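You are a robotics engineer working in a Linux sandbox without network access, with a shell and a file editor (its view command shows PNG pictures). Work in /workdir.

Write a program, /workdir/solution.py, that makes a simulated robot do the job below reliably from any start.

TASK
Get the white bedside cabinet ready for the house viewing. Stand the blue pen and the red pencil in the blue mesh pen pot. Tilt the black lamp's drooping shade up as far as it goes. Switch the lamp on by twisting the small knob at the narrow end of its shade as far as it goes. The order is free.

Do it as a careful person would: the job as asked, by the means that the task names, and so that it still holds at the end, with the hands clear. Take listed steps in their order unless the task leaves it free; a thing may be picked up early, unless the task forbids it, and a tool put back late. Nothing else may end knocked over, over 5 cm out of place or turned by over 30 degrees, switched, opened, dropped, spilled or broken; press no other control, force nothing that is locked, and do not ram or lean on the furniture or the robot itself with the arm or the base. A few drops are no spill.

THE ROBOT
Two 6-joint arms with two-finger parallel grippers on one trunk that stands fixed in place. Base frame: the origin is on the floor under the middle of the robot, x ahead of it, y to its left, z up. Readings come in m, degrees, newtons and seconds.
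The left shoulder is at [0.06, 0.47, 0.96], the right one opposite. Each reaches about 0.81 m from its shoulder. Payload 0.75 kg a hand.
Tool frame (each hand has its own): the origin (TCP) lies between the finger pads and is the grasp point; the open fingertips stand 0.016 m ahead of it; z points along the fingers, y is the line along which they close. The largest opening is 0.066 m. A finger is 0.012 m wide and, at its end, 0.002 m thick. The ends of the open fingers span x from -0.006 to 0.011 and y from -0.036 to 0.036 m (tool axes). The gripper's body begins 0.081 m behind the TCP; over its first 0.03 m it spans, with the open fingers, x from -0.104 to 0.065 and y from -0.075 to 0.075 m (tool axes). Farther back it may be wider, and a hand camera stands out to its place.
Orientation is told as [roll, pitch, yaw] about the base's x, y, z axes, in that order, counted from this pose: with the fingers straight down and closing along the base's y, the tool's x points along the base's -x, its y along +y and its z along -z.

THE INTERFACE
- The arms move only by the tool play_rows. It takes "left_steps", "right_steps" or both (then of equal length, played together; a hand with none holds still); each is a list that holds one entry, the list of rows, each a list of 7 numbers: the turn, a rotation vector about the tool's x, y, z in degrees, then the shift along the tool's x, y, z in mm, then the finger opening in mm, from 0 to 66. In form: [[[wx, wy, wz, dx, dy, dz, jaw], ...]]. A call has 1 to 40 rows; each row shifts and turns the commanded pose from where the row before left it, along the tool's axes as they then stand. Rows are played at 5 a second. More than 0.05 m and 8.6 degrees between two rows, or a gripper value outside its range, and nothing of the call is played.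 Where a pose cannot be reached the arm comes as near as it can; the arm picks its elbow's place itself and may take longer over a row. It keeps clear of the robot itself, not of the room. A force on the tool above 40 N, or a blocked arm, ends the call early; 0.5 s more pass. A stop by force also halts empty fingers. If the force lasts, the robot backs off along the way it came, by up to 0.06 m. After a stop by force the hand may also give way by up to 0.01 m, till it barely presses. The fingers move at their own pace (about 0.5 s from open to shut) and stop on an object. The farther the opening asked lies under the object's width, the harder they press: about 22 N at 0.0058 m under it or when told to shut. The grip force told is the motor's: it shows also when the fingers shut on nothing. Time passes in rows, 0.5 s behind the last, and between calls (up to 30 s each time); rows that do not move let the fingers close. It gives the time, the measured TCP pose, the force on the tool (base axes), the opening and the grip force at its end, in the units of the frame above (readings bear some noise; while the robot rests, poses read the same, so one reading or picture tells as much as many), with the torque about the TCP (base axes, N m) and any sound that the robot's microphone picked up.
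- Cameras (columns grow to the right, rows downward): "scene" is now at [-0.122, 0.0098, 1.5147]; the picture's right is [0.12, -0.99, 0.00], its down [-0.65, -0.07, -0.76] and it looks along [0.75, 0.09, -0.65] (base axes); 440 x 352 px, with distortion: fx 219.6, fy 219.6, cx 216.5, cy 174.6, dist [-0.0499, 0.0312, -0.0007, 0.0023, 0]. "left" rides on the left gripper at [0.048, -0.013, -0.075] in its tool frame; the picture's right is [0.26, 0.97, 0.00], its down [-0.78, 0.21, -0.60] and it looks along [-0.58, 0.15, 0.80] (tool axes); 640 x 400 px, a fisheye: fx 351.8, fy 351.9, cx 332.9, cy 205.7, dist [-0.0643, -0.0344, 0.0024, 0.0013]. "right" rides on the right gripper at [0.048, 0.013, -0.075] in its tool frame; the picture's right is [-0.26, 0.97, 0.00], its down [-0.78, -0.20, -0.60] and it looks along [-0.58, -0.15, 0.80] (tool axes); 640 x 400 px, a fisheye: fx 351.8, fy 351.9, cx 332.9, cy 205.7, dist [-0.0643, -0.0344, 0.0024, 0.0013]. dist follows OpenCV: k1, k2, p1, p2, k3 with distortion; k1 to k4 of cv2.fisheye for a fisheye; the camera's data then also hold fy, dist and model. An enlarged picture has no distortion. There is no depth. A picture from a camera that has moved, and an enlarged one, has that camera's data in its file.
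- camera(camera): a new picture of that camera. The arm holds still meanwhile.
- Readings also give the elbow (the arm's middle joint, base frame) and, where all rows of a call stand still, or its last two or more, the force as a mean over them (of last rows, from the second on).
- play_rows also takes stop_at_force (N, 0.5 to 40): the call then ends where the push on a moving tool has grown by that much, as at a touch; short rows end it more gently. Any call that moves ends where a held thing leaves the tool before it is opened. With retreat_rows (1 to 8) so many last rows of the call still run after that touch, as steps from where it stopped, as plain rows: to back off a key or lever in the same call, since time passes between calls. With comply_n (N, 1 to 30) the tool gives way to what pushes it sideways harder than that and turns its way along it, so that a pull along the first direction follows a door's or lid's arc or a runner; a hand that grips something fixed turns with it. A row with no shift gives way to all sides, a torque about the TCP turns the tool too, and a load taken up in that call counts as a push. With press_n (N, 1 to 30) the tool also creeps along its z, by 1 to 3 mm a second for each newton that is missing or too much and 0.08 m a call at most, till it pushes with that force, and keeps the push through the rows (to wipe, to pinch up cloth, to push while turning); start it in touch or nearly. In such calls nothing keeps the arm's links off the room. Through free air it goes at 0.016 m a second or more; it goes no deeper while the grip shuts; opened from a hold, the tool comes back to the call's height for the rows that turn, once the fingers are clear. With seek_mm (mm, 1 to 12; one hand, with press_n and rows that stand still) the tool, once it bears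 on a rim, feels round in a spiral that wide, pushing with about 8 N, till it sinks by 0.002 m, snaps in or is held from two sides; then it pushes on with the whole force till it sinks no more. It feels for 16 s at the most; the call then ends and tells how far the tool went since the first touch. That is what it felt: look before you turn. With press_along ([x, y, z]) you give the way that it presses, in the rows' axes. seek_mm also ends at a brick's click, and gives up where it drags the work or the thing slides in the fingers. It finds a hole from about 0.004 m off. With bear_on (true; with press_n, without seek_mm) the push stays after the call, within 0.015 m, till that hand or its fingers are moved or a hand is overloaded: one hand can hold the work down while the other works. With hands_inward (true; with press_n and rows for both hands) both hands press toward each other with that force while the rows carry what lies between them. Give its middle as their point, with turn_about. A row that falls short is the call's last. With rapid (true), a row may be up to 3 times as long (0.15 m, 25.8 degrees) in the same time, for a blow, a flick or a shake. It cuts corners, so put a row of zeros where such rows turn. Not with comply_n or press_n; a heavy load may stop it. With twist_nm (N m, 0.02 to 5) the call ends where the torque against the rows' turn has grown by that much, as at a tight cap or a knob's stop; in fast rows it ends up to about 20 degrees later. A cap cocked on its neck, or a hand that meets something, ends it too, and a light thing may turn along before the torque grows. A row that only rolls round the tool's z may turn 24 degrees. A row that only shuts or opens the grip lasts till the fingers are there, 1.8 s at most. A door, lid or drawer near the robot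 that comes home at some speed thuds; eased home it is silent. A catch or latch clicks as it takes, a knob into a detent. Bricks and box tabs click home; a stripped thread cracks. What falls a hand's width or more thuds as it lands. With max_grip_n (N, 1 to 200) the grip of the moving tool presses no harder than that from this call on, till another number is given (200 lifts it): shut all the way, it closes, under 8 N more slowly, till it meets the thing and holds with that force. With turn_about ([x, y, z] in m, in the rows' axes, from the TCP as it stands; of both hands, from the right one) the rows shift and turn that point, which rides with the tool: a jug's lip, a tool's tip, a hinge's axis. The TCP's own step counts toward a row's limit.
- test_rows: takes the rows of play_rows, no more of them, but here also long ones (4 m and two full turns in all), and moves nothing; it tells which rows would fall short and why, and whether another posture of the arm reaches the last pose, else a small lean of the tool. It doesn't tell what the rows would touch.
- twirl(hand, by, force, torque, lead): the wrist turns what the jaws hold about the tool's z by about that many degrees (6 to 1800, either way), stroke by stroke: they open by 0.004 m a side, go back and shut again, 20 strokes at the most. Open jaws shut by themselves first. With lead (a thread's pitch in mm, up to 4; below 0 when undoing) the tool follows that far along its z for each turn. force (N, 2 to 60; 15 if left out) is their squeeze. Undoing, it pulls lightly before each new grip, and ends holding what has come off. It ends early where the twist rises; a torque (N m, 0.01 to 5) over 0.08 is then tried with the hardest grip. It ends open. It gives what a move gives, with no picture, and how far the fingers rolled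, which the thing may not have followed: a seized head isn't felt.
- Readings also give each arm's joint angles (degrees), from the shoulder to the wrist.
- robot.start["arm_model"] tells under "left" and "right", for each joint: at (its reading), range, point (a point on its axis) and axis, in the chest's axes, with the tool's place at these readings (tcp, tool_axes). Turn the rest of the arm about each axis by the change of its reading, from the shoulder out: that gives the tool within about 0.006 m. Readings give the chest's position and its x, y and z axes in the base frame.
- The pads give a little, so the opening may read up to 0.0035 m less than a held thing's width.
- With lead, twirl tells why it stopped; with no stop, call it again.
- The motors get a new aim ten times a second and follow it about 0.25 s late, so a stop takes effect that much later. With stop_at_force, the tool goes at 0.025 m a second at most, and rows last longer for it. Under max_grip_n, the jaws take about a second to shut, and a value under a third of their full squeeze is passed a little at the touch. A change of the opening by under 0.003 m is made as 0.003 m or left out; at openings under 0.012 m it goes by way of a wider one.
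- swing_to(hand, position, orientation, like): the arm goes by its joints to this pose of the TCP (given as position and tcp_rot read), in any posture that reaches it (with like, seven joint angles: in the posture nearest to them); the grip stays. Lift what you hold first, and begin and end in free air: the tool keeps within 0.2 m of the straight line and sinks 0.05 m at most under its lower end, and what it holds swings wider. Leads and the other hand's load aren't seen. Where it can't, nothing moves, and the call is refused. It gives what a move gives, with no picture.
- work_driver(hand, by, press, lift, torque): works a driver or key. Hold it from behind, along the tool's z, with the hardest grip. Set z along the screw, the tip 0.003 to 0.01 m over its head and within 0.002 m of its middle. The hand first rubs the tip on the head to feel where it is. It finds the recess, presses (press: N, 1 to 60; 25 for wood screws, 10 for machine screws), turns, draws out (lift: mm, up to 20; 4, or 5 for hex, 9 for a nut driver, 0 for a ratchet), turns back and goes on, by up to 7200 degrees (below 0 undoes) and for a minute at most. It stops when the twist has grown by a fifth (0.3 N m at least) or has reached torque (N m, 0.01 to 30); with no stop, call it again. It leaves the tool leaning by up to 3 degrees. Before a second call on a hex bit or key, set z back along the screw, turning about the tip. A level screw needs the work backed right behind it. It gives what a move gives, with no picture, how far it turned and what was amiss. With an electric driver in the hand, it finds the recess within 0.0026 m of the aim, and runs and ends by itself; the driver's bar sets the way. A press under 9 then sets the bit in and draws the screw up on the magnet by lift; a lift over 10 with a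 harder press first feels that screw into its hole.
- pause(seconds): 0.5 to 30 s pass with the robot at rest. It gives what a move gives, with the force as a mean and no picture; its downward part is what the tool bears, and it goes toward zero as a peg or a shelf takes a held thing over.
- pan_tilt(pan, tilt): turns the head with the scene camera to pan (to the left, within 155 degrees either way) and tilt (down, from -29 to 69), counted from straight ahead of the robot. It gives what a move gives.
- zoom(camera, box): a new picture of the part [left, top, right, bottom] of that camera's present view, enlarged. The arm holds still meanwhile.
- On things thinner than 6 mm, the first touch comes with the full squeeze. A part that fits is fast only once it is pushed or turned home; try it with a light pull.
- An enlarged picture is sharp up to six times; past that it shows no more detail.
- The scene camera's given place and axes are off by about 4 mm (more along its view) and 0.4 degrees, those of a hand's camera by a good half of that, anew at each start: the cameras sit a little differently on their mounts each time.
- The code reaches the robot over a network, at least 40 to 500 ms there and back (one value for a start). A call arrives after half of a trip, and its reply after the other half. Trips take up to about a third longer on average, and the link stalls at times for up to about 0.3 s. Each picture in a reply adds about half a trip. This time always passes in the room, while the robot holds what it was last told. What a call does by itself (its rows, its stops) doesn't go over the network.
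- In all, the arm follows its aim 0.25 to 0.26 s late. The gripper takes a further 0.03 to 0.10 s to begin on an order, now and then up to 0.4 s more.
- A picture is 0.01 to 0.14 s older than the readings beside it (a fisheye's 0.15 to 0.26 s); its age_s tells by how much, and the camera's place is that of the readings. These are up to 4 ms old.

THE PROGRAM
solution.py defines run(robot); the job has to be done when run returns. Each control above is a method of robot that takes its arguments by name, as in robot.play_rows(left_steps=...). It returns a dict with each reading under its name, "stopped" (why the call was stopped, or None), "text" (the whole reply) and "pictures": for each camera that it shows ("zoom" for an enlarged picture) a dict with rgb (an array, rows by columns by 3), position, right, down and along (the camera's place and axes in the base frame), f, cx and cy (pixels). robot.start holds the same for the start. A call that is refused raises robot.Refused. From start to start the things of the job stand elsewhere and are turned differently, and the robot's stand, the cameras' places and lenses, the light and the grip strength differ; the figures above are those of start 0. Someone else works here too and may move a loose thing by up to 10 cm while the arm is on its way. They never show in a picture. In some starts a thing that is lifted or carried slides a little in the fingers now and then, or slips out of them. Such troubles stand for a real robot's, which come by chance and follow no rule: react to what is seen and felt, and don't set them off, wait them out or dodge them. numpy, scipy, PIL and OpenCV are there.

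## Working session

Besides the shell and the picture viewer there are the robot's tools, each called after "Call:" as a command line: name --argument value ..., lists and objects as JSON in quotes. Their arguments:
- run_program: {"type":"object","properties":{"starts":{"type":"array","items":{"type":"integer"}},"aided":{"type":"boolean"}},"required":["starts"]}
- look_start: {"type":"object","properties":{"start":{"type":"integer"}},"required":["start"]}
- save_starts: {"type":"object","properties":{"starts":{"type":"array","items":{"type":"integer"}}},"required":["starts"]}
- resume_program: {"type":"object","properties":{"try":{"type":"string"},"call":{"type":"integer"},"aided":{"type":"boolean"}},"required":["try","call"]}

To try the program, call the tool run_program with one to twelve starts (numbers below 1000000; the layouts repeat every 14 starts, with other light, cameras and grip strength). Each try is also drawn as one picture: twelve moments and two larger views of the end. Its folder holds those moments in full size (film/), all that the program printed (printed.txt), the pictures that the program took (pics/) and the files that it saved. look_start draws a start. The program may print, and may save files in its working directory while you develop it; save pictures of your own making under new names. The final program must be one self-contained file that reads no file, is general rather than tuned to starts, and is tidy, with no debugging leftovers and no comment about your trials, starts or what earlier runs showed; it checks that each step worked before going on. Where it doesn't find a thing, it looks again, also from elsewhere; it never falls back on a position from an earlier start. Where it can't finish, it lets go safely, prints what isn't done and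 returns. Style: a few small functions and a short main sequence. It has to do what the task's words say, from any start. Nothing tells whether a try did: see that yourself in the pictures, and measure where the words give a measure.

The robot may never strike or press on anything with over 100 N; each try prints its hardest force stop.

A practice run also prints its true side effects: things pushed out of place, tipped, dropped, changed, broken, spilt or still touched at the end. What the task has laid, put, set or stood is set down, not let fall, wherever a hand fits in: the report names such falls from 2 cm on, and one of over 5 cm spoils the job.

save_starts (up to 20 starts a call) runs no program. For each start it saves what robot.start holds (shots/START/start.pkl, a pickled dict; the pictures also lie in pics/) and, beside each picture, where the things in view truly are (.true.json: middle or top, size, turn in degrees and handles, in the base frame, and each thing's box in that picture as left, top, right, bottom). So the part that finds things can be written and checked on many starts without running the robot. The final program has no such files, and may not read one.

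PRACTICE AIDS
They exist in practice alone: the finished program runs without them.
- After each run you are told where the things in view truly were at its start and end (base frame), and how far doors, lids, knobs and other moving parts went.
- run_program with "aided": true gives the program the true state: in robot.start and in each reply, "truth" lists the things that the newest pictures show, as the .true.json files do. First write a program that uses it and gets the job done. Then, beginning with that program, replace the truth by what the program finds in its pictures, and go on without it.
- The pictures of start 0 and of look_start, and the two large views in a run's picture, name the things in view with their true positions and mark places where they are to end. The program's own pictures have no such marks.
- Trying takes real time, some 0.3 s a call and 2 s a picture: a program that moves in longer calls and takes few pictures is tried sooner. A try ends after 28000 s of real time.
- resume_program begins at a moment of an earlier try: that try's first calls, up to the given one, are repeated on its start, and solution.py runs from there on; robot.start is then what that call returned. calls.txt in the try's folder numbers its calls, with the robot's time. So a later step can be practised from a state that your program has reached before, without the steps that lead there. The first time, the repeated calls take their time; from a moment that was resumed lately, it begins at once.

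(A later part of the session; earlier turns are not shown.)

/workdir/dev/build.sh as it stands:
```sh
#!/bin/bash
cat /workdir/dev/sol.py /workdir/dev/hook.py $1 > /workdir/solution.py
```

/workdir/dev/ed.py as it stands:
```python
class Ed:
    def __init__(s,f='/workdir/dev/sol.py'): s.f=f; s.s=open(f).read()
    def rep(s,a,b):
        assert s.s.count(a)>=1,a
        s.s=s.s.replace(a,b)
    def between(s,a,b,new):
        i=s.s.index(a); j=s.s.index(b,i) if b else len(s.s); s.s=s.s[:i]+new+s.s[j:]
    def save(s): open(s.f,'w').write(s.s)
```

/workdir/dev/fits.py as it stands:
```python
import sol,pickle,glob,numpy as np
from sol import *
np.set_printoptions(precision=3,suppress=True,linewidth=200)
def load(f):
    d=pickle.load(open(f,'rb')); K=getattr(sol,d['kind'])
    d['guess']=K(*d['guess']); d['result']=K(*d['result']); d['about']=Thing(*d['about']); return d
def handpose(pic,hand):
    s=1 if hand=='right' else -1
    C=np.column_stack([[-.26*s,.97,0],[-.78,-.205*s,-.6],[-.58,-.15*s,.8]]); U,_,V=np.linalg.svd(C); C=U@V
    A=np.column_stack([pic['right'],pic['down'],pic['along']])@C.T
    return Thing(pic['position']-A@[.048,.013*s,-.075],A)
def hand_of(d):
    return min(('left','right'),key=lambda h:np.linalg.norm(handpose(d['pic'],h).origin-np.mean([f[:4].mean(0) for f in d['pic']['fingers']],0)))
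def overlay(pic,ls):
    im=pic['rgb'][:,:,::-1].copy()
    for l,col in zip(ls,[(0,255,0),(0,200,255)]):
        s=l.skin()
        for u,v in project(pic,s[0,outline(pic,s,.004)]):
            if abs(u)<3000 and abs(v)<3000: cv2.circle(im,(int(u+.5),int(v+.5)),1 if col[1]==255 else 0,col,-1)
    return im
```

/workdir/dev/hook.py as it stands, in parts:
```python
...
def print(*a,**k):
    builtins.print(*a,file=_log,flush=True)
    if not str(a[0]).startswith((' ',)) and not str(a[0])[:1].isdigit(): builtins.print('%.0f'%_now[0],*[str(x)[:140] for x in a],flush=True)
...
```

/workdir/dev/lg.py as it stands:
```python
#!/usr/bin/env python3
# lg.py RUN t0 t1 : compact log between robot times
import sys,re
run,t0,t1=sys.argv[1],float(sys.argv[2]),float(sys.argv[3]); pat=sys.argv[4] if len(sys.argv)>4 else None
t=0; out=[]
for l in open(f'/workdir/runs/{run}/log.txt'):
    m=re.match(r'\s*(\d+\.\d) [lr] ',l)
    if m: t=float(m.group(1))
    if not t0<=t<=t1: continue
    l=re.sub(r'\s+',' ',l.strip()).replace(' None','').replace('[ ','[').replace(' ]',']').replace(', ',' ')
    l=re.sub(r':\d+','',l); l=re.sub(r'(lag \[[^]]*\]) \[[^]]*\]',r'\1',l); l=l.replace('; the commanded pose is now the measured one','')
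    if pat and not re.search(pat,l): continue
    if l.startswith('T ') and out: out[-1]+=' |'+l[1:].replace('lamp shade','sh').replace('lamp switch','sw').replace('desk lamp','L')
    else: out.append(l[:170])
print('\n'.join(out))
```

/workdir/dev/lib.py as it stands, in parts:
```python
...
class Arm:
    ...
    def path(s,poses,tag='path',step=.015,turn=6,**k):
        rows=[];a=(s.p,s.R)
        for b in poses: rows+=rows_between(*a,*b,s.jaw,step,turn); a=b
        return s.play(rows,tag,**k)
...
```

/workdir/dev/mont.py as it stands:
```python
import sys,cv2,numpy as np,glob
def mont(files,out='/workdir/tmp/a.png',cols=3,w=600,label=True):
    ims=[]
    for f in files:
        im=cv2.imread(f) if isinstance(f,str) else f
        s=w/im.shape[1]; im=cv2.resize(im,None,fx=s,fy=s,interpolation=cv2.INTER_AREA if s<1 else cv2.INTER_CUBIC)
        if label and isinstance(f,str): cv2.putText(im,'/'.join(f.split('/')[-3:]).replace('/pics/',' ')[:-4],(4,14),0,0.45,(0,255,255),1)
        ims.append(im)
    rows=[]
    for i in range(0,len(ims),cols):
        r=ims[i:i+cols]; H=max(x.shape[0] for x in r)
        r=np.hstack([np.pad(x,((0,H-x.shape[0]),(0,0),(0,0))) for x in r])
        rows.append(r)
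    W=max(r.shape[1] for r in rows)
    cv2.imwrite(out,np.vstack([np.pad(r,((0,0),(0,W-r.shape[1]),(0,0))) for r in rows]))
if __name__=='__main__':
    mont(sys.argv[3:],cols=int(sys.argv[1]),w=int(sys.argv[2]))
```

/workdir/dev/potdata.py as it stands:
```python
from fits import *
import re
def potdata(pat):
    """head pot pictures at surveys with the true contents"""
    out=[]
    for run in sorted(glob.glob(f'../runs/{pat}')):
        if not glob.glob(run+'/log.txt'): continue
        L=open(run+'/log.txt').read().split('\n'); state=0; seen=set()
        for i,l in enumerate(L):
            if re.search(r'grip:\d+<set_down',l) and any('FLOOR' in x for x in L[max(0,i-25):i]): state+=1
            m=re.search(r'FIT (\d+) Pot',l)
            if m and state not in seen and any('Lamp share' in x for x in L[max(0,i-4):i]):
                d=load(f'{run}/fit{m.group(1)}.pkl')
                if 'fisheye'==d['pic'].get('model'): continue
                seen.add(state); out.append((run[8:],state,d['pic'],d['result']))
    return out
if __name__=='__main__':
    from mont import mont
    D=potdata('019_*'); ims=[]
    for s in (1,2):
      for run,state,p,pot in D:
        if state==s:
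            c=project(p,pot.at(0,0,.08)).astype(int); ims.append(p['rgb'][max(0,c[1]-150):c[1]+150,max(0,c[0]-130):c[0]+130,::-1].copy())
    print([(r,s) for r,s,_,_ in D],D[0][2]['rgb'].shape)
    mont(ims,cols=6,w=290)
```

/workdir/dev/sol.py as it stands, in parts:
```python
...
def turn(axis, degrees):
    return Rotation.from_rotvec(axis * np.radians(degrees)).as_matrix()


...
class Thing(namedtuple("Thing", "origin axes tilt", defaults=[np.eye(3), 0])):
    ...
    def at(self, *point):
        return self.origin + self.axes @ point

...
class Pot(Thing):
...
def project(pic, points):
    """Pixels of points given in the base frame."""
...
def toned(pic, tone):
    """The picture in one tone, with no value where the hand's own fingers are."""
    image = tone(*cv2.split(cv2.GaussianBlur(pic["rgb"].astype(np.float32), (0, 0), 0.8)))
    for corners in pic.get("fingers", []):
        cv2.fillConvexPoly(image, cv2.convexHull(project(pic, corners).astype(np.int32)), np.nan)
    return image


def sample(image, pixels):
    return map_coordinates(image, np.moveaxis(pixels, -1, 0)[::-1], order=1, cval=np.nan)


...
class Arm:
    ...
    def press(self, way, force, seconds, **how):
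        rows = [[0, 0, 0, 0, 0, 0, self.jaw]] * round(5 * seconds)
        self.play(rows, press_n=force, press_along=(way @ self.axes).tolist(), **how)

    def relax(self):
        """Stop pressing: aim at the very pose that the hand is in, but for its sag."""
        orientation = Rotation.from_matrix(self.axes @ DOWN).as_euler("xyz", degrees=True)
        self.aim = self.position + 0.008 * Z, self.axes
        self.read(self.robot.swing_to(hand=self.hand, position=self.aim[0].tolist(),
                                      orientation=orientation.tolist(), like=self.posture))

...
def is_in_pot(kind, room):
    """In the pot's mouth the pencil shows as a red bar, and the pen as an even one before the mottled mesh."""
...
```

View /workdir/tmp/a.png

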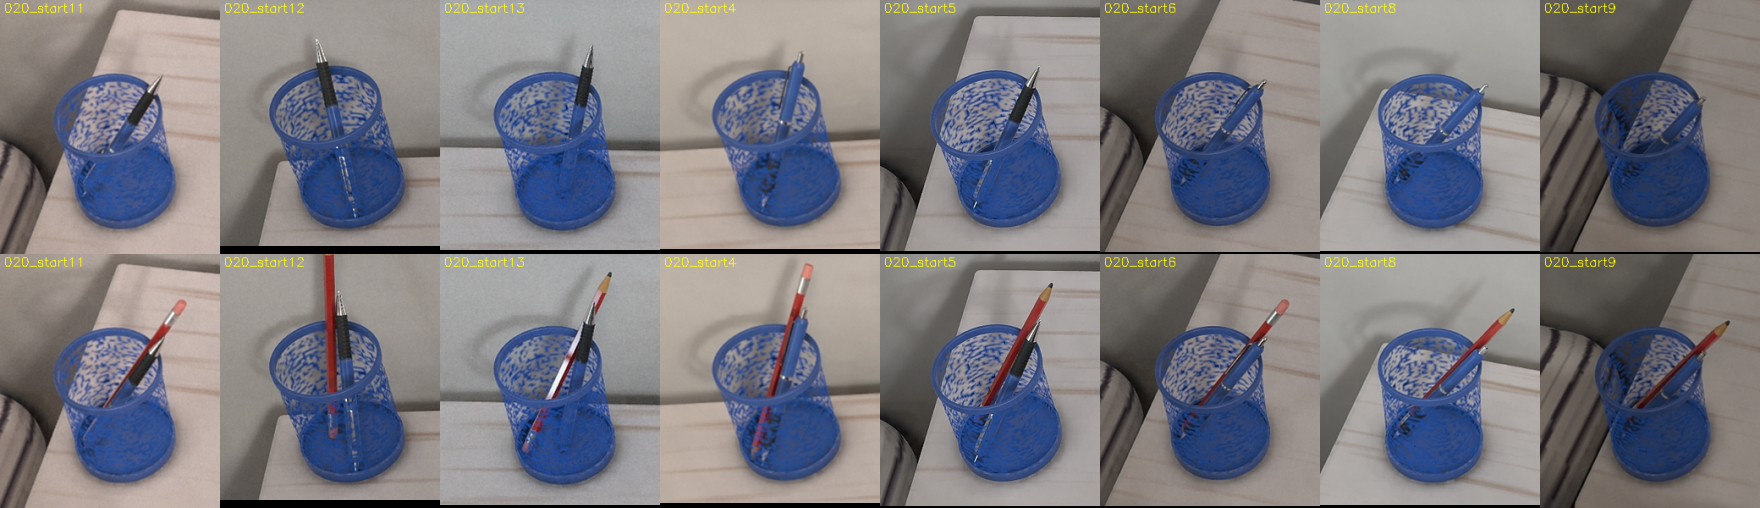

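```bash
cd /workdir/dev; python3 lg.py 020_start6 0 1000 "twist_knob|straddle|sw \[|back_off" | tail -14 | sed 's/| L .*//; s/ q \[.*\] *\(click\)\? *| sh/ \1 sh/' | cut -c1-200;  python3 lg.py 019_start1 0 1000 "twist_knob|sw \[|back_off" | tail -6 | cut -c1-200; cat > t24.py <<'EOF'
from potdata import *
D=[d for pat in ('017_*','019_*','02*') for d in potdata(pat) if not (d[0]=='019_start7' and d[1]==0)]
def bars(pic,pot,half,R,w):
    mid=np.mgrid[-.03:.031:.002,-.03:.031:.002,:1].reshape(3,-1).T
    strip=np.mgrid[-half:half+.0001:.001,-w:w+.0001:w,:1].reshape(3,-1).T
    P=np.vstack([mid[:,None]+strip@turn(Z,a).T for a in range(0,180,8)])
    P=P[np.linalg.norm(P,axis=2).max(1)<R]
    return project(pic,pot.at(0,0,Pot.HEIGHT)+P)
res={}
for run,state,p,pot in D:
    C=toned(p,lambda r,g,b:b-r); RD=toned(p,not_red)
    for half,R,w in ((.012,.034,.0015),(.009,.033,.002),(.007,.033,.0025),(.015,.034,.002)):
        px=bars(p,pot,half,R,w); ok=(sample(RD,px)<-.15).mean(1)<.05; c=sample(C,px).reshape(len(px),-1,3)
        for name,s in (('std',c.std(1).mean(1)),('d3med',np.median(np.abs(c[:,3:]-c[:,:-3]),axis=(1,2))),('d3p70',np.percentile(np.abs(c[:,3:]-c[:,:-3]),70,axis=(1,2))),('d2mean',np.abs(c[:,2:]-c[:,:-2]).mean((1,2)))):
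            res.setdefault((half,w,name),[]).append((state>0,s[ok].min()/np.median(s)))
for k,v in res.items(): print(k,'empty',np.sort([s for f,s in v if not f])[:3].round(2),'pen',np.sort([s for f,s in v if f])[-3:].round(2))
EOF
python3 t24.py
```

```text
308.4 r move<straddle_knob [0.4491 -0.0866 1.0152] lag [0.3 0.2 18.] F [-9.1 -4.4 -2.5] o 0.066 q [24 31 96 104 75 -82]
309.4 r move<straddle_knob [0.4492 -0.0865 1.0155] lag [-0.6 0.4 19.7] F [-2.8 -0.4 -2.6] o 0.066 q [24 31 96 104 75 -82]
310.4 r move<straddle_knob [0.4495 -0.0866 1.0159] lag [-1.7 0.7 21.] F [3.1 -0.9 -4.4] o 0.066 q [24 31 96 104 75 -82]
311.3 r move<straddle_knob [0.4498 -0.0861 1.0161] lag [-3.1 0.5 22.1] F [15.3 4.5 -5.2] o 0.066 q [25 31 96 104 75 -82]
312.3 r move<straddle_knob [0.449 -0.0863 1.0159] lag [-3.7 0.5 23.3] F [15.7 6.9 -6.3] o 0.066 q [25 30 96 104 75 -82]
313.2 r move<straddle_knob [0.4478 -0.086 1.015] lag [-3.1 0.2 25.5] F [6.7 3.2 -7.0] o 0.066 q [25 30 96 104 75 -82]
314.2 r move<straddle_knob [0.4477 -0.086 1.0153] lag [-2.4 -0.1 27.4] F [7.0 2.8 -7.0] o 0.066 q [25 30 96 104 75 -82]
315.2 r move<straddle_knob [0.4479 -0.0861 1.0174] lag [-1.9 -0.3 27.1] F [5.8 2.3 -9.2] o 0.066 q [25 30 96 104 75 -82]
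321.2 r grip<twist_knob [0.4479 -0.0861 1.0196] lag [-1.9 -0.3 24.9] F [0.3 1.1 -1.6] o 0.0104 q [25 30 96 104 75 -82]
323.5 r twist_knob<switch_on [0.4474 -0.0861 1.0205] lag [-1.4 -0.3 24.] F [10.2 5.2 0.4] o 0.0104 q [25 30 96 104 75 -142]
324.3 r relax<twist_knob [0.4474 -0.0862 1.0204] lag [0. 0.1 8.1] F [-1.7 -0.9 1.8] o 0.0104 q [25 30 96 104 75 -141]
325.5 r grip<twist_knob [0.4466 -0.0861 1.0185] lag [0.8 0. 10.] F [3.4 0.4 1.7] o 0.0655 q [25 30 96 103 75 -141]
327.6 r move<back_off [0.4536 -0.1436 0.9977] lag [-2. -2.3 19.] F [15.4 6.0 -6.1] o 0.0655 q [17 30 101 99 81 -142]
328.8 r move<back_off [0.4511 -0.1463 1.0104] lag [-1.5 -1.8 25.2] F [5.0 3.7 -8.2] o 0.0655 q [17 28 101 99 82 -142]
409.5 r grip<twist_knob [0.472 -0.0434 1.0306] lag [-2.2 -1.9 23.6] F [5.0 4.0 0.0] o 0.0105 q [28 36 86 108 72 -80]
412.1 r twist_knob<switch_on [0.4704 -0.0433 1.0319] lag [-0.6 -2. 22.3] F [9.8 2.0 0.7] o 0.0106 q [28 36 86 108 72 -139]
413.1 r relax<twist_knob [0.4703 -0.0433 1.0317] lag [0.1 0. 0.2] F [-0.6 -0.7 7.0] o 0.0105 q [28 36 86 108 72 -140]
414.9 r grip<twist_knob [0.4701 -0.0433 1.0316] lag [0.3 0. 0.3] F [-0.3 0.2 -0.2] o 0.0657 q [28 36 86 108 72 -140]
417.2 r move<back_off [0.4773 -0.0997 1.0035] lag [-3.7 -3.2 22.6] F [17.5 8.1 -6.1] o 0.0657 q [22 35 92 105 78 -141]
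418.8 r move<back_off [0.4724 -0.1036 1.0242] lag [-2.5 -2.6 24.4] F [17.0 9.3 -5.3] o 0.0657 q [22 33 93 105 78 -142]
(0.012, 0.0015, 'std') empty [0.17 0.42 0.42] pen [0.21 0.25 0.34]
(0.012, 0.0015, 'd3med') empty [0.15 0.24 0.26] pen [0.1  0.13 0.13]
(0.012, 0.0015, 'd3p70') empty [0.17 0.3  0.32] pen [0.12 0.12 0.13]
(0.012, 0.0015, 'd2mean') empty [0.18 0.38 0.42] pen [0.12 0.12 0.18]
(0.009, 0.002, 'std') empty [0.21 0.38 0.38] pen [0.21 0.21 0.22]
(0.009, 0.002, 'd3med') empty [0.19 0.26 0.29] pen [0.1  0.11 0.14]
(0.009, 0.002, 'd3p70') empty [0.2  0.35 0.35] pen [0.12 0.12 0.12]
(0.009, 0.002, 'd2mean') empty [0.26 0.43 0.44] pen [0.12 0.13 0.15]
(0.007, 0.0025, 'std') empty [0.16 0.34 0.35] pen [0.18 0.18 0.19]
(0.007, 0.0025, 'd3med') empty [0.15 0.18 0.22] pen [0.11 0.11 0.12]
(0.007, 0.0025, 'd3p70') empty [0.16 0.27 0.27] pen [0.11 0.12 0.14]
(0.007, 0.0025, 'd2mean') empty [0.19 0.37 0.37] pen [0.11 0.13 0.14]
(0.015, 0.002, 'std') empty [0.44 0.44 0.49] pen [0.49 0.51 0.56]
(0.015, 0.002, 'd3med') empty [0.37 0.42 0.43] pen [0.15 0.16 0.17]
(0.015, 0.002, 'd3p70') empty [0.45 0.46 0.46] pen [0.16 0.17 0.23]
(0.015, 0.002, 'd2mean') empty [0.51 0.51 0.53] pen [0.3  0.33 0.4 ]
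```

```bash
cd /workdir/dev; cat > /tmp/e.py <<'EOF'
import sys; sys.path.insert(0,'/workdir/dev')
from ed import Ed
e=Ed()
e.rep('''"the knob slid out of the fingers")
    arm.relax()
''','''"the knob slid out of the fingers")
''')
e.rep("arm.press(-Z, 3, 3)","arm.press(-Z, 3, 6)")
e.rep("arm.press(-Z, 2, 2.4)","arm.press(-Z, 2, 3)")
e.rep("if miss[0] < 0.006 and miss[1] < 0.004:","if miss.max() < 0.008:")
e.rep("np.mgrid[-12:13, -1.5:2:1.5, :1]","np.mgrid[-9:10:2, -2:3:2, :1]")
e.rep("np.mgrid[-30:31:2, -30:31:2, :1].reshape(3, -1, 1, 1).T.reshape(-1, 1, 1, 3)","np.mgrid[-30:31:2, -30:31:2, :1].T.reshape(-1, 1, 1, 3)")
e.rep("Pot.RADIUS - 0.006]","Pot.RADIUS - 0.007]")
e.rep("mottle = sample(toned(pic, lambda red, green, blue: blue - red), pixels).std(1).mean(1)","mottle = np.abs(np.diff(sample(toned(pic, lambda red, green, blue: blue - red), pixels), axis=1)).mean((1, 2))")
e.rep("np.median(mottle) / 3","np.median(mottle) / 4")
e.save()
EOF
python3 /tmp/e.py; ./build.sh none.py; cat > t26.py <<'EOF'
from potdata import *
import sol,io,contextlib
for run,state,p,pot in [d for pat in ('017_*','019_*','02*') for d in potdata(pat)]:
    class R: lifted={Pen,Pencil}; head=None; close_up=staticmethod(lambda *a:p)
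    R.pot=pot; b=io.StringIO()
    with contextlib.redirect_stdout(b): r=[bool(is_in_pot(k,R)) for k in (Pen,Pencil)]
    if r!=[state>0,state>1]: print(run,state,r,b.getvalue().split('\n')[0])
EOF
python3 t26.py
```

```text
019_start7 0 [True, False]    INPOT Pen 0.0 0.03
```

Call:
run_program --starts '[100,101,102,103,104,105,106,107,108,109,110,111]' --aided true

```text
start 100: the program ran to its end; ended at 536 s after 297 calls; force stops 0; side effects: none; picture: runs/021_start100/film.png
truly, at the start (base frame, m): pen middle [0.376, 0.212, 0.725], turned 33.0 degrees; pen pot middle [0.566, 0.203, 0.769], turned -145.0 degrees; pencil middle [0.559, 0.108, 0.724], turned 168.0 degrees; lamp shade middle [0.497, -0.001, 0.986], turned to -28.0 degrees (shut -30.0, open 35.0); lamp switch middle [0.504, -0.053, 1.063], turned to -0.0 degrees (shut 0.0, open 90.0)
truly, at the end (base frame, m): pen middle [0.568, 0.198, 0.782], turned 125.0 degrees; pen pot middle [0.566, 0.203, 0.769], turned -144.0 degrees; pencil middle [0.583, 0.195, 0.797], turned -58.0 degrees; lamp shade middle [0.515, 0.004, 1.046], turned to 34.2 degrees (shut -30.0, open 35.0)
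truly, parts that move: lamp shade turns from -30 (shut) to 35 (open) degrees: -28 at the start, -28.3 to 35 on the way, 34.2 at the end; lamp switch turns from 0 (shut) to 90 (open) degrees: -0 at the start, -0 to 90 on the way, 90 at the end; tide pools book cover turns from 0 (shut) to 180 (open) degrees: -0 at the start, -0 to -0 on the way, -0 at the end; cabinet left door turns from 0 (shut) to 105 (open) degrees: 0 at the start, 0 to 0 on the way, 0 at the end; cabinet right door turns from 0 (shut) to 105 (open) degrees: 0 at the start, 0 to 0 on the way, 0 at the end
535 All done.

start 101: the program ran to its end; ended at 417 s after 284 calls; force stops 0; side effects: none; picture: runs/021_start101/film.png
truly, at the start (base frame, m): pen middle [0.314, 0.139, 0.725], turned 37.0 degrees; pen pot middle [0.398, 0.305, 0.769], turned -179.0 degrees; pencil middle [0.535, 0.112, 0.724], turned -65.0 degrees; lamp shade middle [0.447, -0.001, 0.986], turned to -28.0 degrees (shut -30.0, open 35.0); lamp switch middle [0.454, -0.053, 1.063], turned to -0.0 degrees (shut 0.0, open 90.0); desk lamp middle [0.46, -0.095, 0.871], turned -82.0 degrees
truly, at the end (base frame, m): pen middle [0.399, 0.299, 0.784], turned -53.0 degrees; pen pot middle [0.398, 0.305, 0.769], turned -179.0 degrees; pencil middle [0.415, 0.297, 0.796], turned 116.0 degrees; lamp shade middle [0.467, 0.001, 1.047], turned to 34.3 degrees (shut -30.0, open 35.0)
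truly, parts that move: lamp shade turns from -30 (shut) to 35 (open) degrees: -28 at the start, -28.3 to 35 on the way, 34.3 at the end; lamp switch turns from 0 (shut) to 90 (open) degrees: -0 at the start, -0 to 90 on the way, 90 at the end; cabinet left door turns from 0 (shut) to 105 (open) degrees: 0 at the start, 0 to 0 on the way, 0 at the end; tide pools book cover turns from 0 (shut) to 180 (open) degrees: -0 at the start, -0 to -0 on the way, -0 at the end; cabinet right door turns from 0 (shut) to 105 (open) degrees: 0 at the start, 0 to 0 on the way, 0 at the end
417 All done.

start 102: the program ran to its end; ended at 444 s after 307 calls; force stops 0; side effects: none; picture: runs/021_start102/film.png
truly, at the start (base frame, m): pen middle [0.316, 0.212, 0.725], turned -139.0 degrees; pen pot middle [0.544, 0.207, 0.769], turned -84.0 degrees; pencil middle [0.354, 0.067, 0.724], turned 19.0 degrees; lamp shade middle [0.447, -0.001, 0.986], turned to -28.0 degrees (shut -30.0, open 35.0); lamp switch middle [0.454, -0.053, 1.063], turned to -0.0 degrees (shut 0.0, open 90.0); desk lamp middle [0.46, -0.095, 0.871], turned -82.0 degrees
truly, at the end (base frame, m): pen middle [0.543, 0.2, 0.783], turned 140.0 degrees; pen pot middle [0.543, 0.207, 0.769], turned -83.0 degrees; pencil middle [0.561, 0.202, 0.796], turned 129.0 degrees; lamp shade middle [0.468, 0.003, 1.047], turned to 34.7 degrees (shut -30.0, open 35.0)
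truly, parts that move: lamp shade turns from -30 (shut) to 35 (open) degrees: -28 at the start, -28.3 to 35 on the way, 34.7 at the end; lamp switch turns from 0 (shut) to 90 (open) degrees: -0 at the start, -0 to 90 on the way, 90 at the end; cabinet left door turns from 0 (shut) to 105 (open) degrees: 0 at the start, 0 to 0 on the way, 0 at the end; tide pools book cover turns from 0 (shut) to 180 (open) degrees: -0 at the start, -0 to -0 on the way, -0 at the end; cabinet right door turns from 0 (shut) to 105 (open) degrees: 0 at the start, 0 to 0 on the way, 0 at the end
122 standing the pen in the pot: the left hand does not see the pen where it was
444 All done.

start 103: the program ran to its end; ended at 388 s after 270 calls; force stops 0; side effects: none; picture: runs/021_start103/film.png
truly, at the start (base frame, m): pen middle [0.34, 0.121, 0.725], turned 119.0 degrees; pen pot middle [0.408, 0.267, 0.769], turned 179.0 degrees; pencil middle [0.557, 0.085, 0.724], turned 108.0 degrees; lamp shade middle [0.447, -0.001, 0.986], turned to -28.0 degrees (shut -30.0, open 35.0); lamp switch middle [0.454, -0.053, 1.063], turned to -0.0 degrees (shut 0.0, open 90.0); desk lamp middle [0.46, -0.095, 0.871], turned -82.0 degrees
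truly, at the end (base frame, m): pen middle [0.404, 0.26, 0.783], turned -80.0 degrees; pen pot middle [0.408, 0.267, 0.769], turned 180.0 degrees; pencil middle [0.42, 0.25, 0.798], turned -95.0 degrees; lamp shade middle [0.467, 0.002, 1.047], turned to 34.6 degrees (shut -30.0, open 35.0)
truly, parts that move: lamp shade turns from -30 (shut) to 35 (open) degrees: -28 at the start, -28.3 to 35 on the way, 34.6 at the end; lamp switch turns from 0 (shut) to 90 (open) degrees: -0 at the start, -0 to 90 on the way, 90 at the end; tide pools book cover turns from 0 (shut) to 180 (open) degrees: -0 at the start, -0 to -0 on the way, -0 at the end; cabinet left door turns from 0 (shut) to 105 (open) degrees: 0 at the start, 0 to 0 on the way, 0 at the end; cabinet right door turns from 0 (shut) to 105 (open) degrees: 0 at the start, 0 to 0 on the way, 0 at the end
388 All done.

start 104: the program ran to its end; ended at 781 s after 503 calls; force stops 0; side effects: none; picture: runs/021_start104/film.png
truly, at the start (base frame, m): pen middle [0.332, 0.113, 0.725], turned -26.0 degrees; pen pot middle [0.374, 0.268, 0.769], turned 60.0 degrees; pencil middle [0.506, 0.122, 0.724], turned -3.0 degrees; lamp shade middle [0.447, -0.001, 0.986], turned to -28.0 degrees (shut -30.0, open 35.0); lamp switch middle [0.454, -0.053, 1.063], turned to -0.0 degrees (shut 0.0, open 90.0); desk lamp middle [0.46, -0.095, 0.871], turned -82.0 degrees
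truly, at the end (base frame, m): pen middle [0.373, 0.263, 0.782], turned 115.0 degrees; pen pot middle [0.372, 0.269, 0.769], turned 60.0 degrees; pencil middle [0.481, 0.026, 0.724], turned -10.0 degrees; lamp shade middle [0.464, 0.003, 1.047], turned to 35.0 degrees (shut -30.0, open 35.0)
truly, parts that move: lamp shade turns from -30 (shut) to 35 (open) degrees: -28 at the start, -28.4 to 35 on the way, 35 at the end; lamp switch turns from 0 (shut) to 90 (open) degrees: -0 at the start, -0 to 90 on the way, 90 at the end; cabinet left door turns from 0 (shut) to 105 (open) degrees: 0 at the start, 0 to 0 on the way, 0 at the end; tide pools book cover turns from 0 (shut) to 180 (open) degrees: -0 at the start, -0 to -0 on the way, -0 at the end; cabinet right door turns from 0 (shut) to 105 (open) degrees: 0 at the start, 0 to 0 on the way, 0 at the end
251 standing the pencil in the pot: the left hand does not see the pencil where it was
307 standing the pencil in the pot: the right hand does not see the pot where it was
361 standing the pencil in the pot: the right hand does not see the pot where it was
416 standing the pencil in the pot: the right hand does not see the pot where it was
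574 standing the pencil in the pot: the right hand does not see the pot where it was
628 standing the pencil in the pot: the right hand does not see the pot where it was
681 standing the pencil in the pot: the right hand does not see the pot where it was
734 standing the pencil in the pot: the right hand does not see the pot where it was
781 Not done: standing the pencil in the pot

start 105: the program ran to its end; ended at 401 s after 273 calls; force stops 0; side effects: none; picture: runs/021_start105/film.png
truly, at the start (base frame, m): pen middle [0.36, 0.333, 0.725], turned 63.0 degrees; pen pot middle [0.489, 0.134, 0.769], turned 17.0 degrees; pencil middle [0.363, 0.165, 0.724], turned -100.0 degrees; lamp shade middle [0.447, 0.049, 0.986], turned to -28.0 degrees (shut -30.0, open 35.0); lamp switch middle [0.454, -0.003, 1.063], turned to -0.0 degrees (shut 0.0, open 90.0); desk lamp middle [0.46, -0.045, 0.871], turned -82.0 degrees
truly, at the end (base frame, m): pen middle [0.482, 0.128, 0.784], turned -79.0 degrees; pen pot middle [0.488, 0.134, 0.769], turned 18.0 degrees; pencil middle [0.494, 0.119, 0.796], turned -78.0 degrees; lamp shade middle [0.466, 0.044, 1.046], turned to 34.1 degrees (shut -30.0, open 35.0)
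truly, parts that move: lamp shade turns from -30 (shut) to 35 (open) degrees: -28 at the start, -28.3 to 35 on the way, 34.1 at the end; lamp switch turns from 0 (shut) to 90 (open) degrees: -0 at the start, -0 to 90 on the way, 90 at the end; tide pools book cover turns from 0 (shut) to 180 (open) degrees: -0 at the start, -0 to -0 on the way, -0 at the end; cabinet left door turns from 0 (shut) to 105 (open) degrees: 0 at the start, 0 to 0 on the way, 0 at the end; cabinet right door turns from 0 (shut) to 105 (open) degrees: 0 at the start, 0 to 0 on the way, 0 at the end
401 All done.

start 106: the program ran to its end; ended at 955 s after 594 calls; force stops 0; side effects: pen pot was pushed out of place; picture: runs/021_start106/film.png
truly, at the start (base frame, m): pen middle [0.403, 0.232, 0.725], turned -26.0 degrees; pen pot middle [0.536, 0.256, 0.769], turned -15.0 degrees; pencil middle [0.582, 0.065, 0.724], turned 157.0 degrees; lamp shade middle [0.497, -0.001, 0.986], turned to -28.0 degrees (shut -30.0, open 35.0); lamp switch middle [0.504, -0.053, 1.063], turned to -0.0 degrees (shut 0.0, open 90.0)
truly, at the end (base frame, m): pen middle [0.58, 0.238, 0.783], turned 74.0 degrees; pen pot middle [0.588, 0.241, 0.769], turned -23.0 degrees; pencil middle [0.587, 0.226, 0.796], turned -102.0 degrees; lamp shade middle [0.515, 0.002, 1.047], turned to 34.5 degrees (shut -30.0, open 35.0)
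truly, parts that move: lamp shade turns from -30 (shut) to 35 (open) degrees: -28 at the start, -28.4 to 35 on the way, 34.5 at the end; lamp switch turns from 0 (shut) to 90 (open) degrees: -0 at the start, -0 to 90 on the way, 90 at the end; cabinet left door turns from 0 (shut) to 105 (open) degrees: 0 at the start, 0 to 0 on the way, 0 at the end; tide pools book cover turns from 0 (shut) to 180 (open) degrees: -0 at the start, -0 to -0 on the way, -0 at the end; cabinet right door turns from 0 (shut) to 105 (open) degrees: 0 at the start, 0 to 0 on the way, 0 at the end
371 standing the pencil in the pot: the left hand does not see the pencil where it was
465 standing the pencil in the pot: the pencil was not found
536 standing the pencil in the pot: the pencil was not found
726 standing the pencil in the pot: the pencil was not found
795 standing the pencil in the pot: the pencil was not found
865 standing the pencil in the pot: the pencil was not found
933 standing the pencil in the pot: the pencil was not found
954 Not done: standing the pencil in the pot

start 107: the program ran to its end; ended at 430 s after 279 calls; force stops 0; side effects: none; picture: runs/021_start107/film.png
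truly, at the start (base frame, m): pen middle [0.479, 0.152, 0.725], turned -19.0 degrees; pen pot middle [0.349, 0.292, 0.769], turned 41.0 degrees; pencil middle [0.334, 0.059, 0.724], turned 75.0 degrees; lamp shade middle [0.447, -0.001, 0.986], turned to -28.0 degrees (shut -30.0, open 35.0)
truly, at the end (base frame, m): pen middle [0.348, 0.288, 0.782], turned 105.0 degrees; pen pot middle [0.347, 0.293, 0.769], turned 42.0 degrees; pencil middle [0.364, 0.278, 0.799], turned -87.0 degrees; lamp shade middle [0.465, 0.001, 1.047], turned to 34.9 degrees (shut -30.0, open 35.0)
truly, parts that move: lamp shade turns from -30 (shut) to 35 (open) degrees: -28 at the start, -28.3 to 35 on the way, 34.9 at the end; lamp switch turns from 0 (shut) to 90 (open) degrees: -0 at the start, -0 to 90 on the way, 90 at the end; cabinet left door turns from 0 (shut) to 105 (open) degrees: 0 at the start, 0 to 0 on the way, 0 at the end; tide pools book cover turns from 0 (shut) to 180 (open) degrees: -0 at the start, -0 to -0 on the way, -0 at the end; cabinet right door turns from 0 (shut) to 105 (open) degrees: 0 at the start, 0 to 0 on the way, 0 at the end
430 All done.

start 108: the program ran to its end; ended at 675 s after 458 calls; force stops 3, the hardest at 40 N; side effects: none; picture: runs/021_start108/film.png
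truly, at the start (base frame, m): pen middle [0.388, 0.162, 0.725], turned 79.0 degrees; pen pot middle [0.495, 0.147, 0.769], turned 153.0 degrees; pencil middle [0.303, 0.04, 0.724], turned 103.0 degrees; lamp shade middle [0.447, -0.001, 0.986], turned to -28.0 degrees (shut -30.0, open 35.0); lamp switch middle [0.454, -0.053, 1.063], turned to -0.0 degrees (shut 0.0, open 90.0); desk lamp middle [0.46, -0.095, 0.871], turned -82.0 degrees
truly, at the end (base frame, m): pen middle [0.5, 0.148, 0.783], turned 155.0 degrees; pen pot middle [0.495, 0.147, 0.769], turned 153.0 degrees; pencil middle [0.513, 0.132, 0.799], turned -87.0 degrees; lamp shade middle [0.474, 0.002, 1.046], turned to 33.6 degrees (shut -30.0, open 35.0)
truly, parts that move: lamp shade turns from -30 (shut) to 35 (open) degrees: -28 at the start, -28.3 to 35 on the way, 33.6 at the end; lamp switch turns from 0 (shut) to 90 (open) degrees: -0 at the start, -0 to 90 on the way, 90 at the end; tide pools book cover turns from 0 (shut) to 180 (open) degrees: -0 at the start, -0 to -0 on the way, -0 at the end; cabinet left door turns from 0 (shut) to 105 (open) degrees: 0 at the start, 0 to 0 on the way, 0 at the end; cabinet right door turns from 0 (shut) to 105 (open) degrees: 0 at the start, 0 to 0 on the way, 0 at the end
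136 standing the pen in the pot: the right hand does not see the pot where it was
211 standing the pen in the pot: stopped in row 1 (left hand): the held thing left the tool; the commanded pose is now the measured one
263 standing the pen in the pot: the right hand does not see the pot where it was
316 standing the pen in the pot: the right hand does not see the pot where it was
626 standing the pen in the pot: stopped in row 4 (left hand): the held thing left the tool; the commanded pose is now the measured one
675 All done.

start 109: the program ran to its end; ended at 432 s after 277 calls; force stops 0; side effects: none; picture: runs/021_start109/film.png
truly, at the start (base frame, m): pen middle [0.309, 0.067, 0.725], turned 94.0 degrees; pen pot middle [0.396, 0.275, 0.769], turned 31.0 degrees; pencil middle [0.467, 0.096, 0.724], turned -66.0 degrees; lamp shade middle [0.447, -0.001, 0.986], turned to -28.0 degrees (shut -30.0, open 35.0); lamp switch middle [0.454, -0.053, 1.063], turned to -0.0 degrees (shut 0.0, open 90.0); desk lamp middle [0.46, -0.095, 0.871], turned -82.0 degrees
truly, at the end (base frame, m): pen middle [0.392, 0.268, 0.783], turned -68.0 degrees; pen pot middle [0.395, 0.275, 0.769], turned 31.0 degrees; pencil middle [0.41, 0.261, 0.797], turned 97.0 degrees; lamp shade middle [0.464, 0.003, 1.046], turned to 34.0 degrees (shut -30.0, open 35.0)
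truly, parts that move: lamp shade turns from -30 (shut) to 35 (open) degrees: -28 at the start, -28.3 to 35 on the way, 34 at the end; lamp switch turns from 0 (shut) to 90 (open) degrees: -0 at the start, -0 to 90 on the way, 90 at the end; cabinet left door turns from 0 (shut) to 105 (open) degrees: 0 at the start, 0 to 0 on the way, 0 at the end; tide pools book cover turns from 0 (shut) to 180 (open) degrees: -0 at the start, -0 to -0 on the way, -0 at the end; cabinet right door turns from 0 (shut) to 105 (open) degrees: 0 at the start, 0 to 0 on the way, 0 at the end
432 All done.

start 110: the program ran to its end; ended at 603 s after 341 calls; force stops 0; side effects: none; picture: runs/021_start110/film.png
truly, at the start (base frame, m): pen middle [0.389, 0.158, 0.725], turned 89.0 degrees; pen pot middle [0.562, 0.271, 0.769], turned -159.0 degrees; pencil middle [0.335, 0.039, 0.724], turned 161.0 degrees; lamp shade middle [0.447, -0.001, 0.986], turned to -28.0 degrees (shut -30.0, open 35.0); lamp switch middle [0.454, -0.053, 1.063], turned to -0.0 degrees (shut 0.0, open 90.0); desk lamp middle [0.46, -0.095, 0.871], turned -82.0 degrees
truly, at the end (base frame, m): pen middle [0.557, 0.26, 0.783], turned -52.0 degrees; pen pot middle [0.561, 0.271, 0.769], turned -159.0 degrees; pencil middle [0.582, 0.269, 0.799], turned -18.0 degrees; lamp shade middle [0.469, 0.002, 1.046], turned to 33.9 degrees (shut -30.0, open 35.0)
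truly, parts that move: lamp shade turns from -30 (shut) to 35 (open) degrees: -28 at the start, -28.4 to 35 on the way, 33.9 at the end; lamp switch turns from 0 (shut) to 90 (open) degrees: -0 at the start, -0 to 90 on the way, 90 at the end; cabinet left door turns from 0 (shut) to 105 (open) degrees: 0 at the start, 0 to 0 on the way, 0 at the end; tide pools book cover turns from 0 (shut) to 180 (open) degrees: -0 at the start, -0 to -0 on the way, -0 at the end; cabinet right door turns from 0 (shut) to 105 (open) degrees: 0 at the start, 0 to 0 on the way, 0 at the end
148 standing the pen in the pot: the left hand does not see the pen where it was
603 All done.

start 111: the program ran to its end; ended at 661 s after 472 calls; force stops 0; side effects: none; picture: runs/021_start111/film.png
truly, at the start (base frame, m): pen middle [0.421, 0.257, 0.725], turned -130.0 degrees; pen pot middle [0.547, 0.213, 0.769], turned 128.0 degrees; pencil middle [0.333, 0.079, 0.724], turned 23.0 degrees; lamp shade middle [0.447, -0.001, 0.986], turned to -28.0 degrees (shut -30.0, open 35.0)
truly, at the end (base frame, m): pen middle [0.549, 0.193, 0.791], turned -55.0 degrees; pen pot middle [0.546, 0.214, 0.769], turned 128.0 degrees; pencil middle [0.558, 0.201, 0.796], turned -65.0 degrees; lamp shade middle [0.465, 0.004, 1.046], turned to 34.2 degrees (shut -30.0, open 35.0)
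truly, parts that move: lamp shade turns from -30 (shut) to 35 (open) degrees: -28 at the start, -28.3 to 35 on the way, 34.2 at the end; lamp switch turns from 0 (shut) to 90 (open) degrees: -0 at the start, -0 to 90 on the way, 90 at the end; cabinet left door turns from 0 (shut) to 105 (open) degrees: 0 at the start, 0 to 0 on the way, 0 at the end; tide pools book cover turns from 0 (shut) to 180 (open) degrees: -0 at the start, -0 to -0 on the way, -0 at the end; cabinet right door turns from 0 (shut) to 105 (open) degrees: 0 at the start, 0 to 0 on the way, 0 at the end
465 standing the pen in the pot: the pen was not found
524 standing the pen in the pot: the pen was not found
582 standing the pen in the pot: the pen was not found
639 standing the pen in the pot: the pen was not found
661 Not done: standing the pen in the pot
```

```bash
cd /workdir/dev; grep -E "T pen pot|T pencil|CHOOSE|FAILED|INPOT|TOUCH|MISS|STICK|FLOOR" ../runs/021_start106/log.txt | sed 's/joints.*//; s/  */ /g; s/None //' | cut -c1-110 | awk 'NR>3' | head -64 | paste - - 
```

```text
 CHOOSE (-10, 10) cost 25.4 gaps [ 0.043 0.003 -0.001] 	 CHOOSE ((0.28, -0.24, 0.97), 180) cost 0.6 gaps [0.107] 
 CHOOSE (1, 76, 0) cost 1.2 gaps [0.093 0.069 0.035] 	 TOUCH Pen (1, 76, 0) [-1.3 1.4 -1.6]
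 MISS [0.1 0.1 0. ]	 CHOOSE (-90,) cost 9.0 gaps [0.05 0.027 0.015] 
 STICK [0.532 0.2483 0.937 ] [ 0.0344 0.0974 -0.9947]	 STICK [0.5278 0.2483 0.9043] [ 0.0132 0.1018 -0.9947]
 FLOOR at [0.5259 0.2529 0.8333]	 INPOT Pen 0.0 0.12
 CHOOSE ((0.28, -0.24, 0.97), 180) cost 0.6 gaps [0.107] 	 CHOOSE (1, 62, 0) cost 0.3 gaps [0.028 0.046 0.035] 
 TOUCH Pencil (1, 62, 0) [ 2.1 -1. 2. ]	 MISS [4. 0.1 2.1]
 T pencil [0.581, 0.063, 0.724] 156.0 18	 T pencil [0.547, 0.081, 0.758] 157.0 17
 T pencil [0.548, 0.077, 0.781] 157.0 18	 CHOOSE (-75,) cost 8.0 gaps [0.049 0.025 0.012] 
 T pencil [0.558, 0.248, 0.922] -87.0 80	 T pencil [0.558, 0.249, 0.922] -86.0 80
 T pencil [0.559, 0.248, 0.946] -98.0 82	 STICK [0.559 0.2493 0.9574] [-0.0069 0.1763 -0.9843]
 T pencil [0.554, 0.247, 0.91] -92.0 85	 T pencil [0.554, 0.247, 0.91] -91.0 85
 T pencil [0.554, 0.247, 0.909] -91.0 86	 T pencil [0.554, 0.247, 0.908] -91.0 86
 STICK [0.5508 0.2485 0.9148] [-0.0094 0.0943 -0.9955]	 T pencil [0.553, 0.249, 0.9] -76.0 85
 T pencil [0.559, 0.25, 0.906] -79.0 85	 T pencil [0.559, 0.248, 0.86] -78.0 82
 T pencil [0.556, 0.252, 0.813] -75.0 77	 FLOOR at [0.5558 0.2573 0.847 ]
 T pencil [0.556, 0.252, 0.808] -74.0 77	 T pencil [0.556, 0.252, 0.808] -75.0 77
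 T pencil [0.54, 0.24, 0.796] -95.0 82	 INPOT Pencil 0.03 0.11
 CHOOSE ((0.44, 0.27, 1.12), 0) cost 0.0 gaps [0.147] 	 CHOOSE ((0.28, -0.24, 0.97), 180) cost 0.6 gaps [0.107] 
 CHOOSE (1, 76, 24) cost 64.8 gaps [ 0.018 0.005 -0.022] 	 T pen pot [0.582, 0.245, 0.769] -20.0 0
 T pencil [0.584, 0.229, 0.796] -100.0 82	 T pen pot [0.588, 0.242, 0.769] -23.0 0
 T pencil [0.589, 0.225, 0.796] -103.0 81	 FAILED: the left hand does not see the pencil where it was
 T pencil [0.59, 0.225, 0.796] -103.0 81	 T pen pot [0.588, 0.241, 0.769] -23.0 0
 T pencil [0.587, 0.226, 0.796] -102.0 91	 INPOT Pencil 0.03 0.16
 CHOOSE ((0.44, 0.27, 1.12), 0) cost 0.0 gaps [0.147] 	 CHOOSE ((0.3, 0.12, 1.08), 0) cost 0.0 gaps [0.125] 
 CHOOSE ((0.3, -0.2, 1.05), 180) cost 0.0 gaps [0.125] 	 INPOT Pencil 0.03 0.15
 CHOOSE ((0.44, 0.27, 1.12), 0) cost 0.0 gaps [0.147] 	 CHOOSE ((0.3, 0.12, 1.08), 0) cost 0.0 gaps [0.125] 
 CHOOSE ((0.3, -0.2, 1.05), 180) cost 0.0 gaps [0.125] 	 INPOT Pencil 0.03 0.16
 CHOOSE ((0.28, 0.32, 1.12), 180) cost 0.0 gaps [0.164] 	 INPOT Pen 0.03 0.1
 INPOT Pencil 0.03 0.11	 CHOOSE ((0.44, 0.27, 1.12), 0) cost 0.0 gaps [0.147] 
 CHOOSE ((0.3, 0.12, 1.08), 0) cost 0.0 gaps [0.125] 	 CHOOSE ((0.3, -0.2, 1.05), 180) cost 0.0 gaps [0.125] 
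 INPOT Pencil 0.03 0.11	 CHOOSE ((0.44, 0.27, 1.12), 0) cost 0.0 gaps [0.147] 
```

View /workdir/runs/021_start106/film.png

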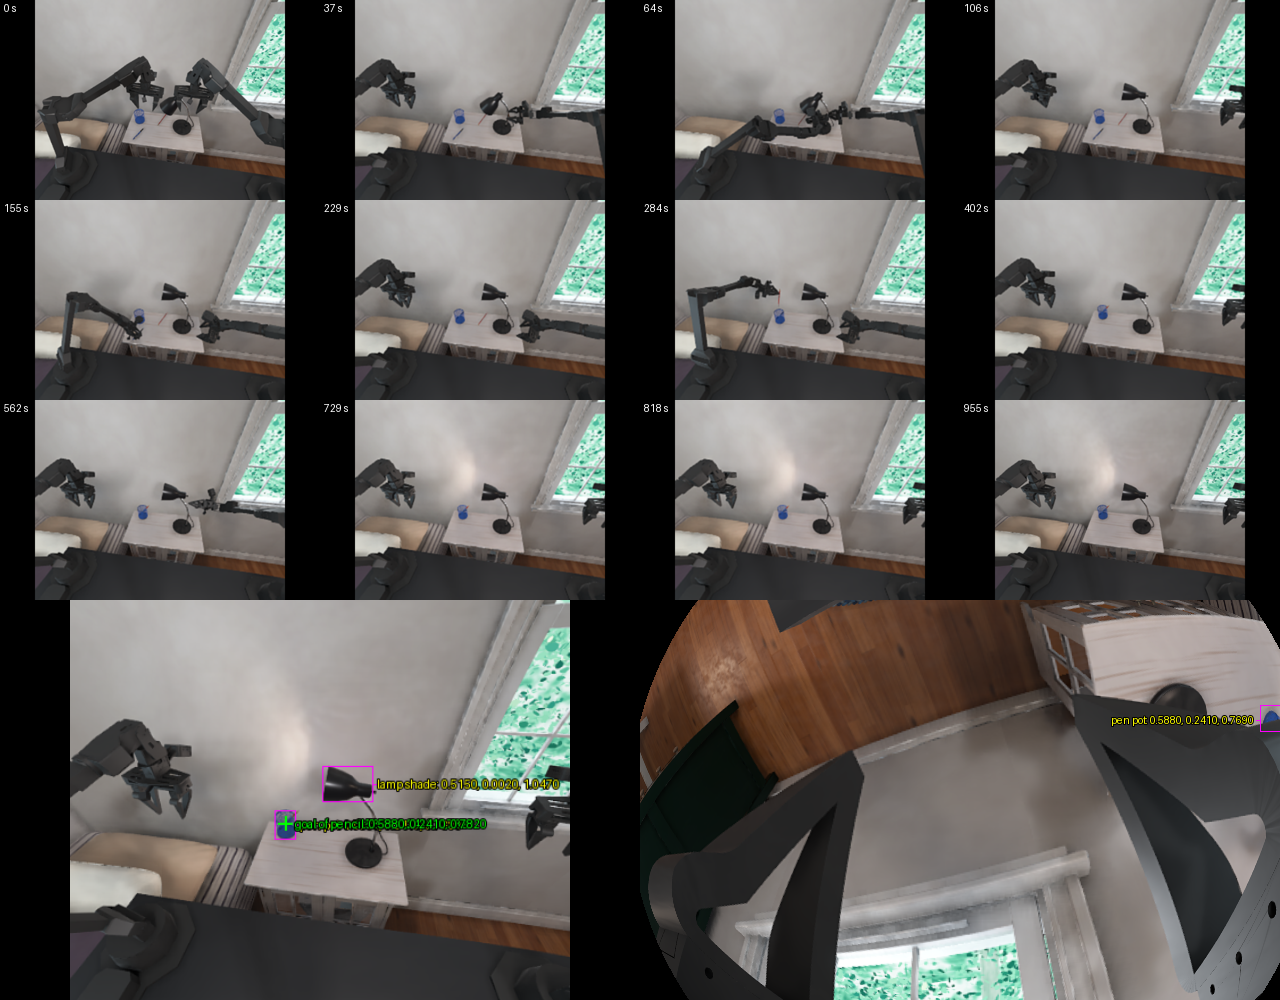

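```bash
cd /workdir/dev; grep -h INPOT ../runs/021_start111/log.txt | paste - - - - - -; python3 - <<'EOF'
from potdata import *
from mont import mont
D=potdata('021_*'); ims=[]
for run,state,p,pot in D:
    if state==2 and run[-3:] in ('106','111','108','110','105','103','107','109'):
        c=project(p,pot.at(0,0,.08)).astype(int); im=p['rgb'][max(0,c[1]-150):c[1]+150,max(0,c[0]-130):c[0]+130,::-1].copy(); cv2.putText(im,run,(4,14),0,.5,(0,255,255)); ims.append(im)
mont(ims,cols=4,w=330)
EOF
```

```text
   INPOT Pen 0.0 0.12	   INPOT Pencil 1.0 0.37	   INPOT Pen 1.0 0.3	   INPOT Pen 1.0 0.3	   INPOT Pen 1.0 0.29	   INPOT Pen 1.0 0.29
   INPOT Pen 1.0 0.29	   INPOT Pencil 1.0 0.29				
```

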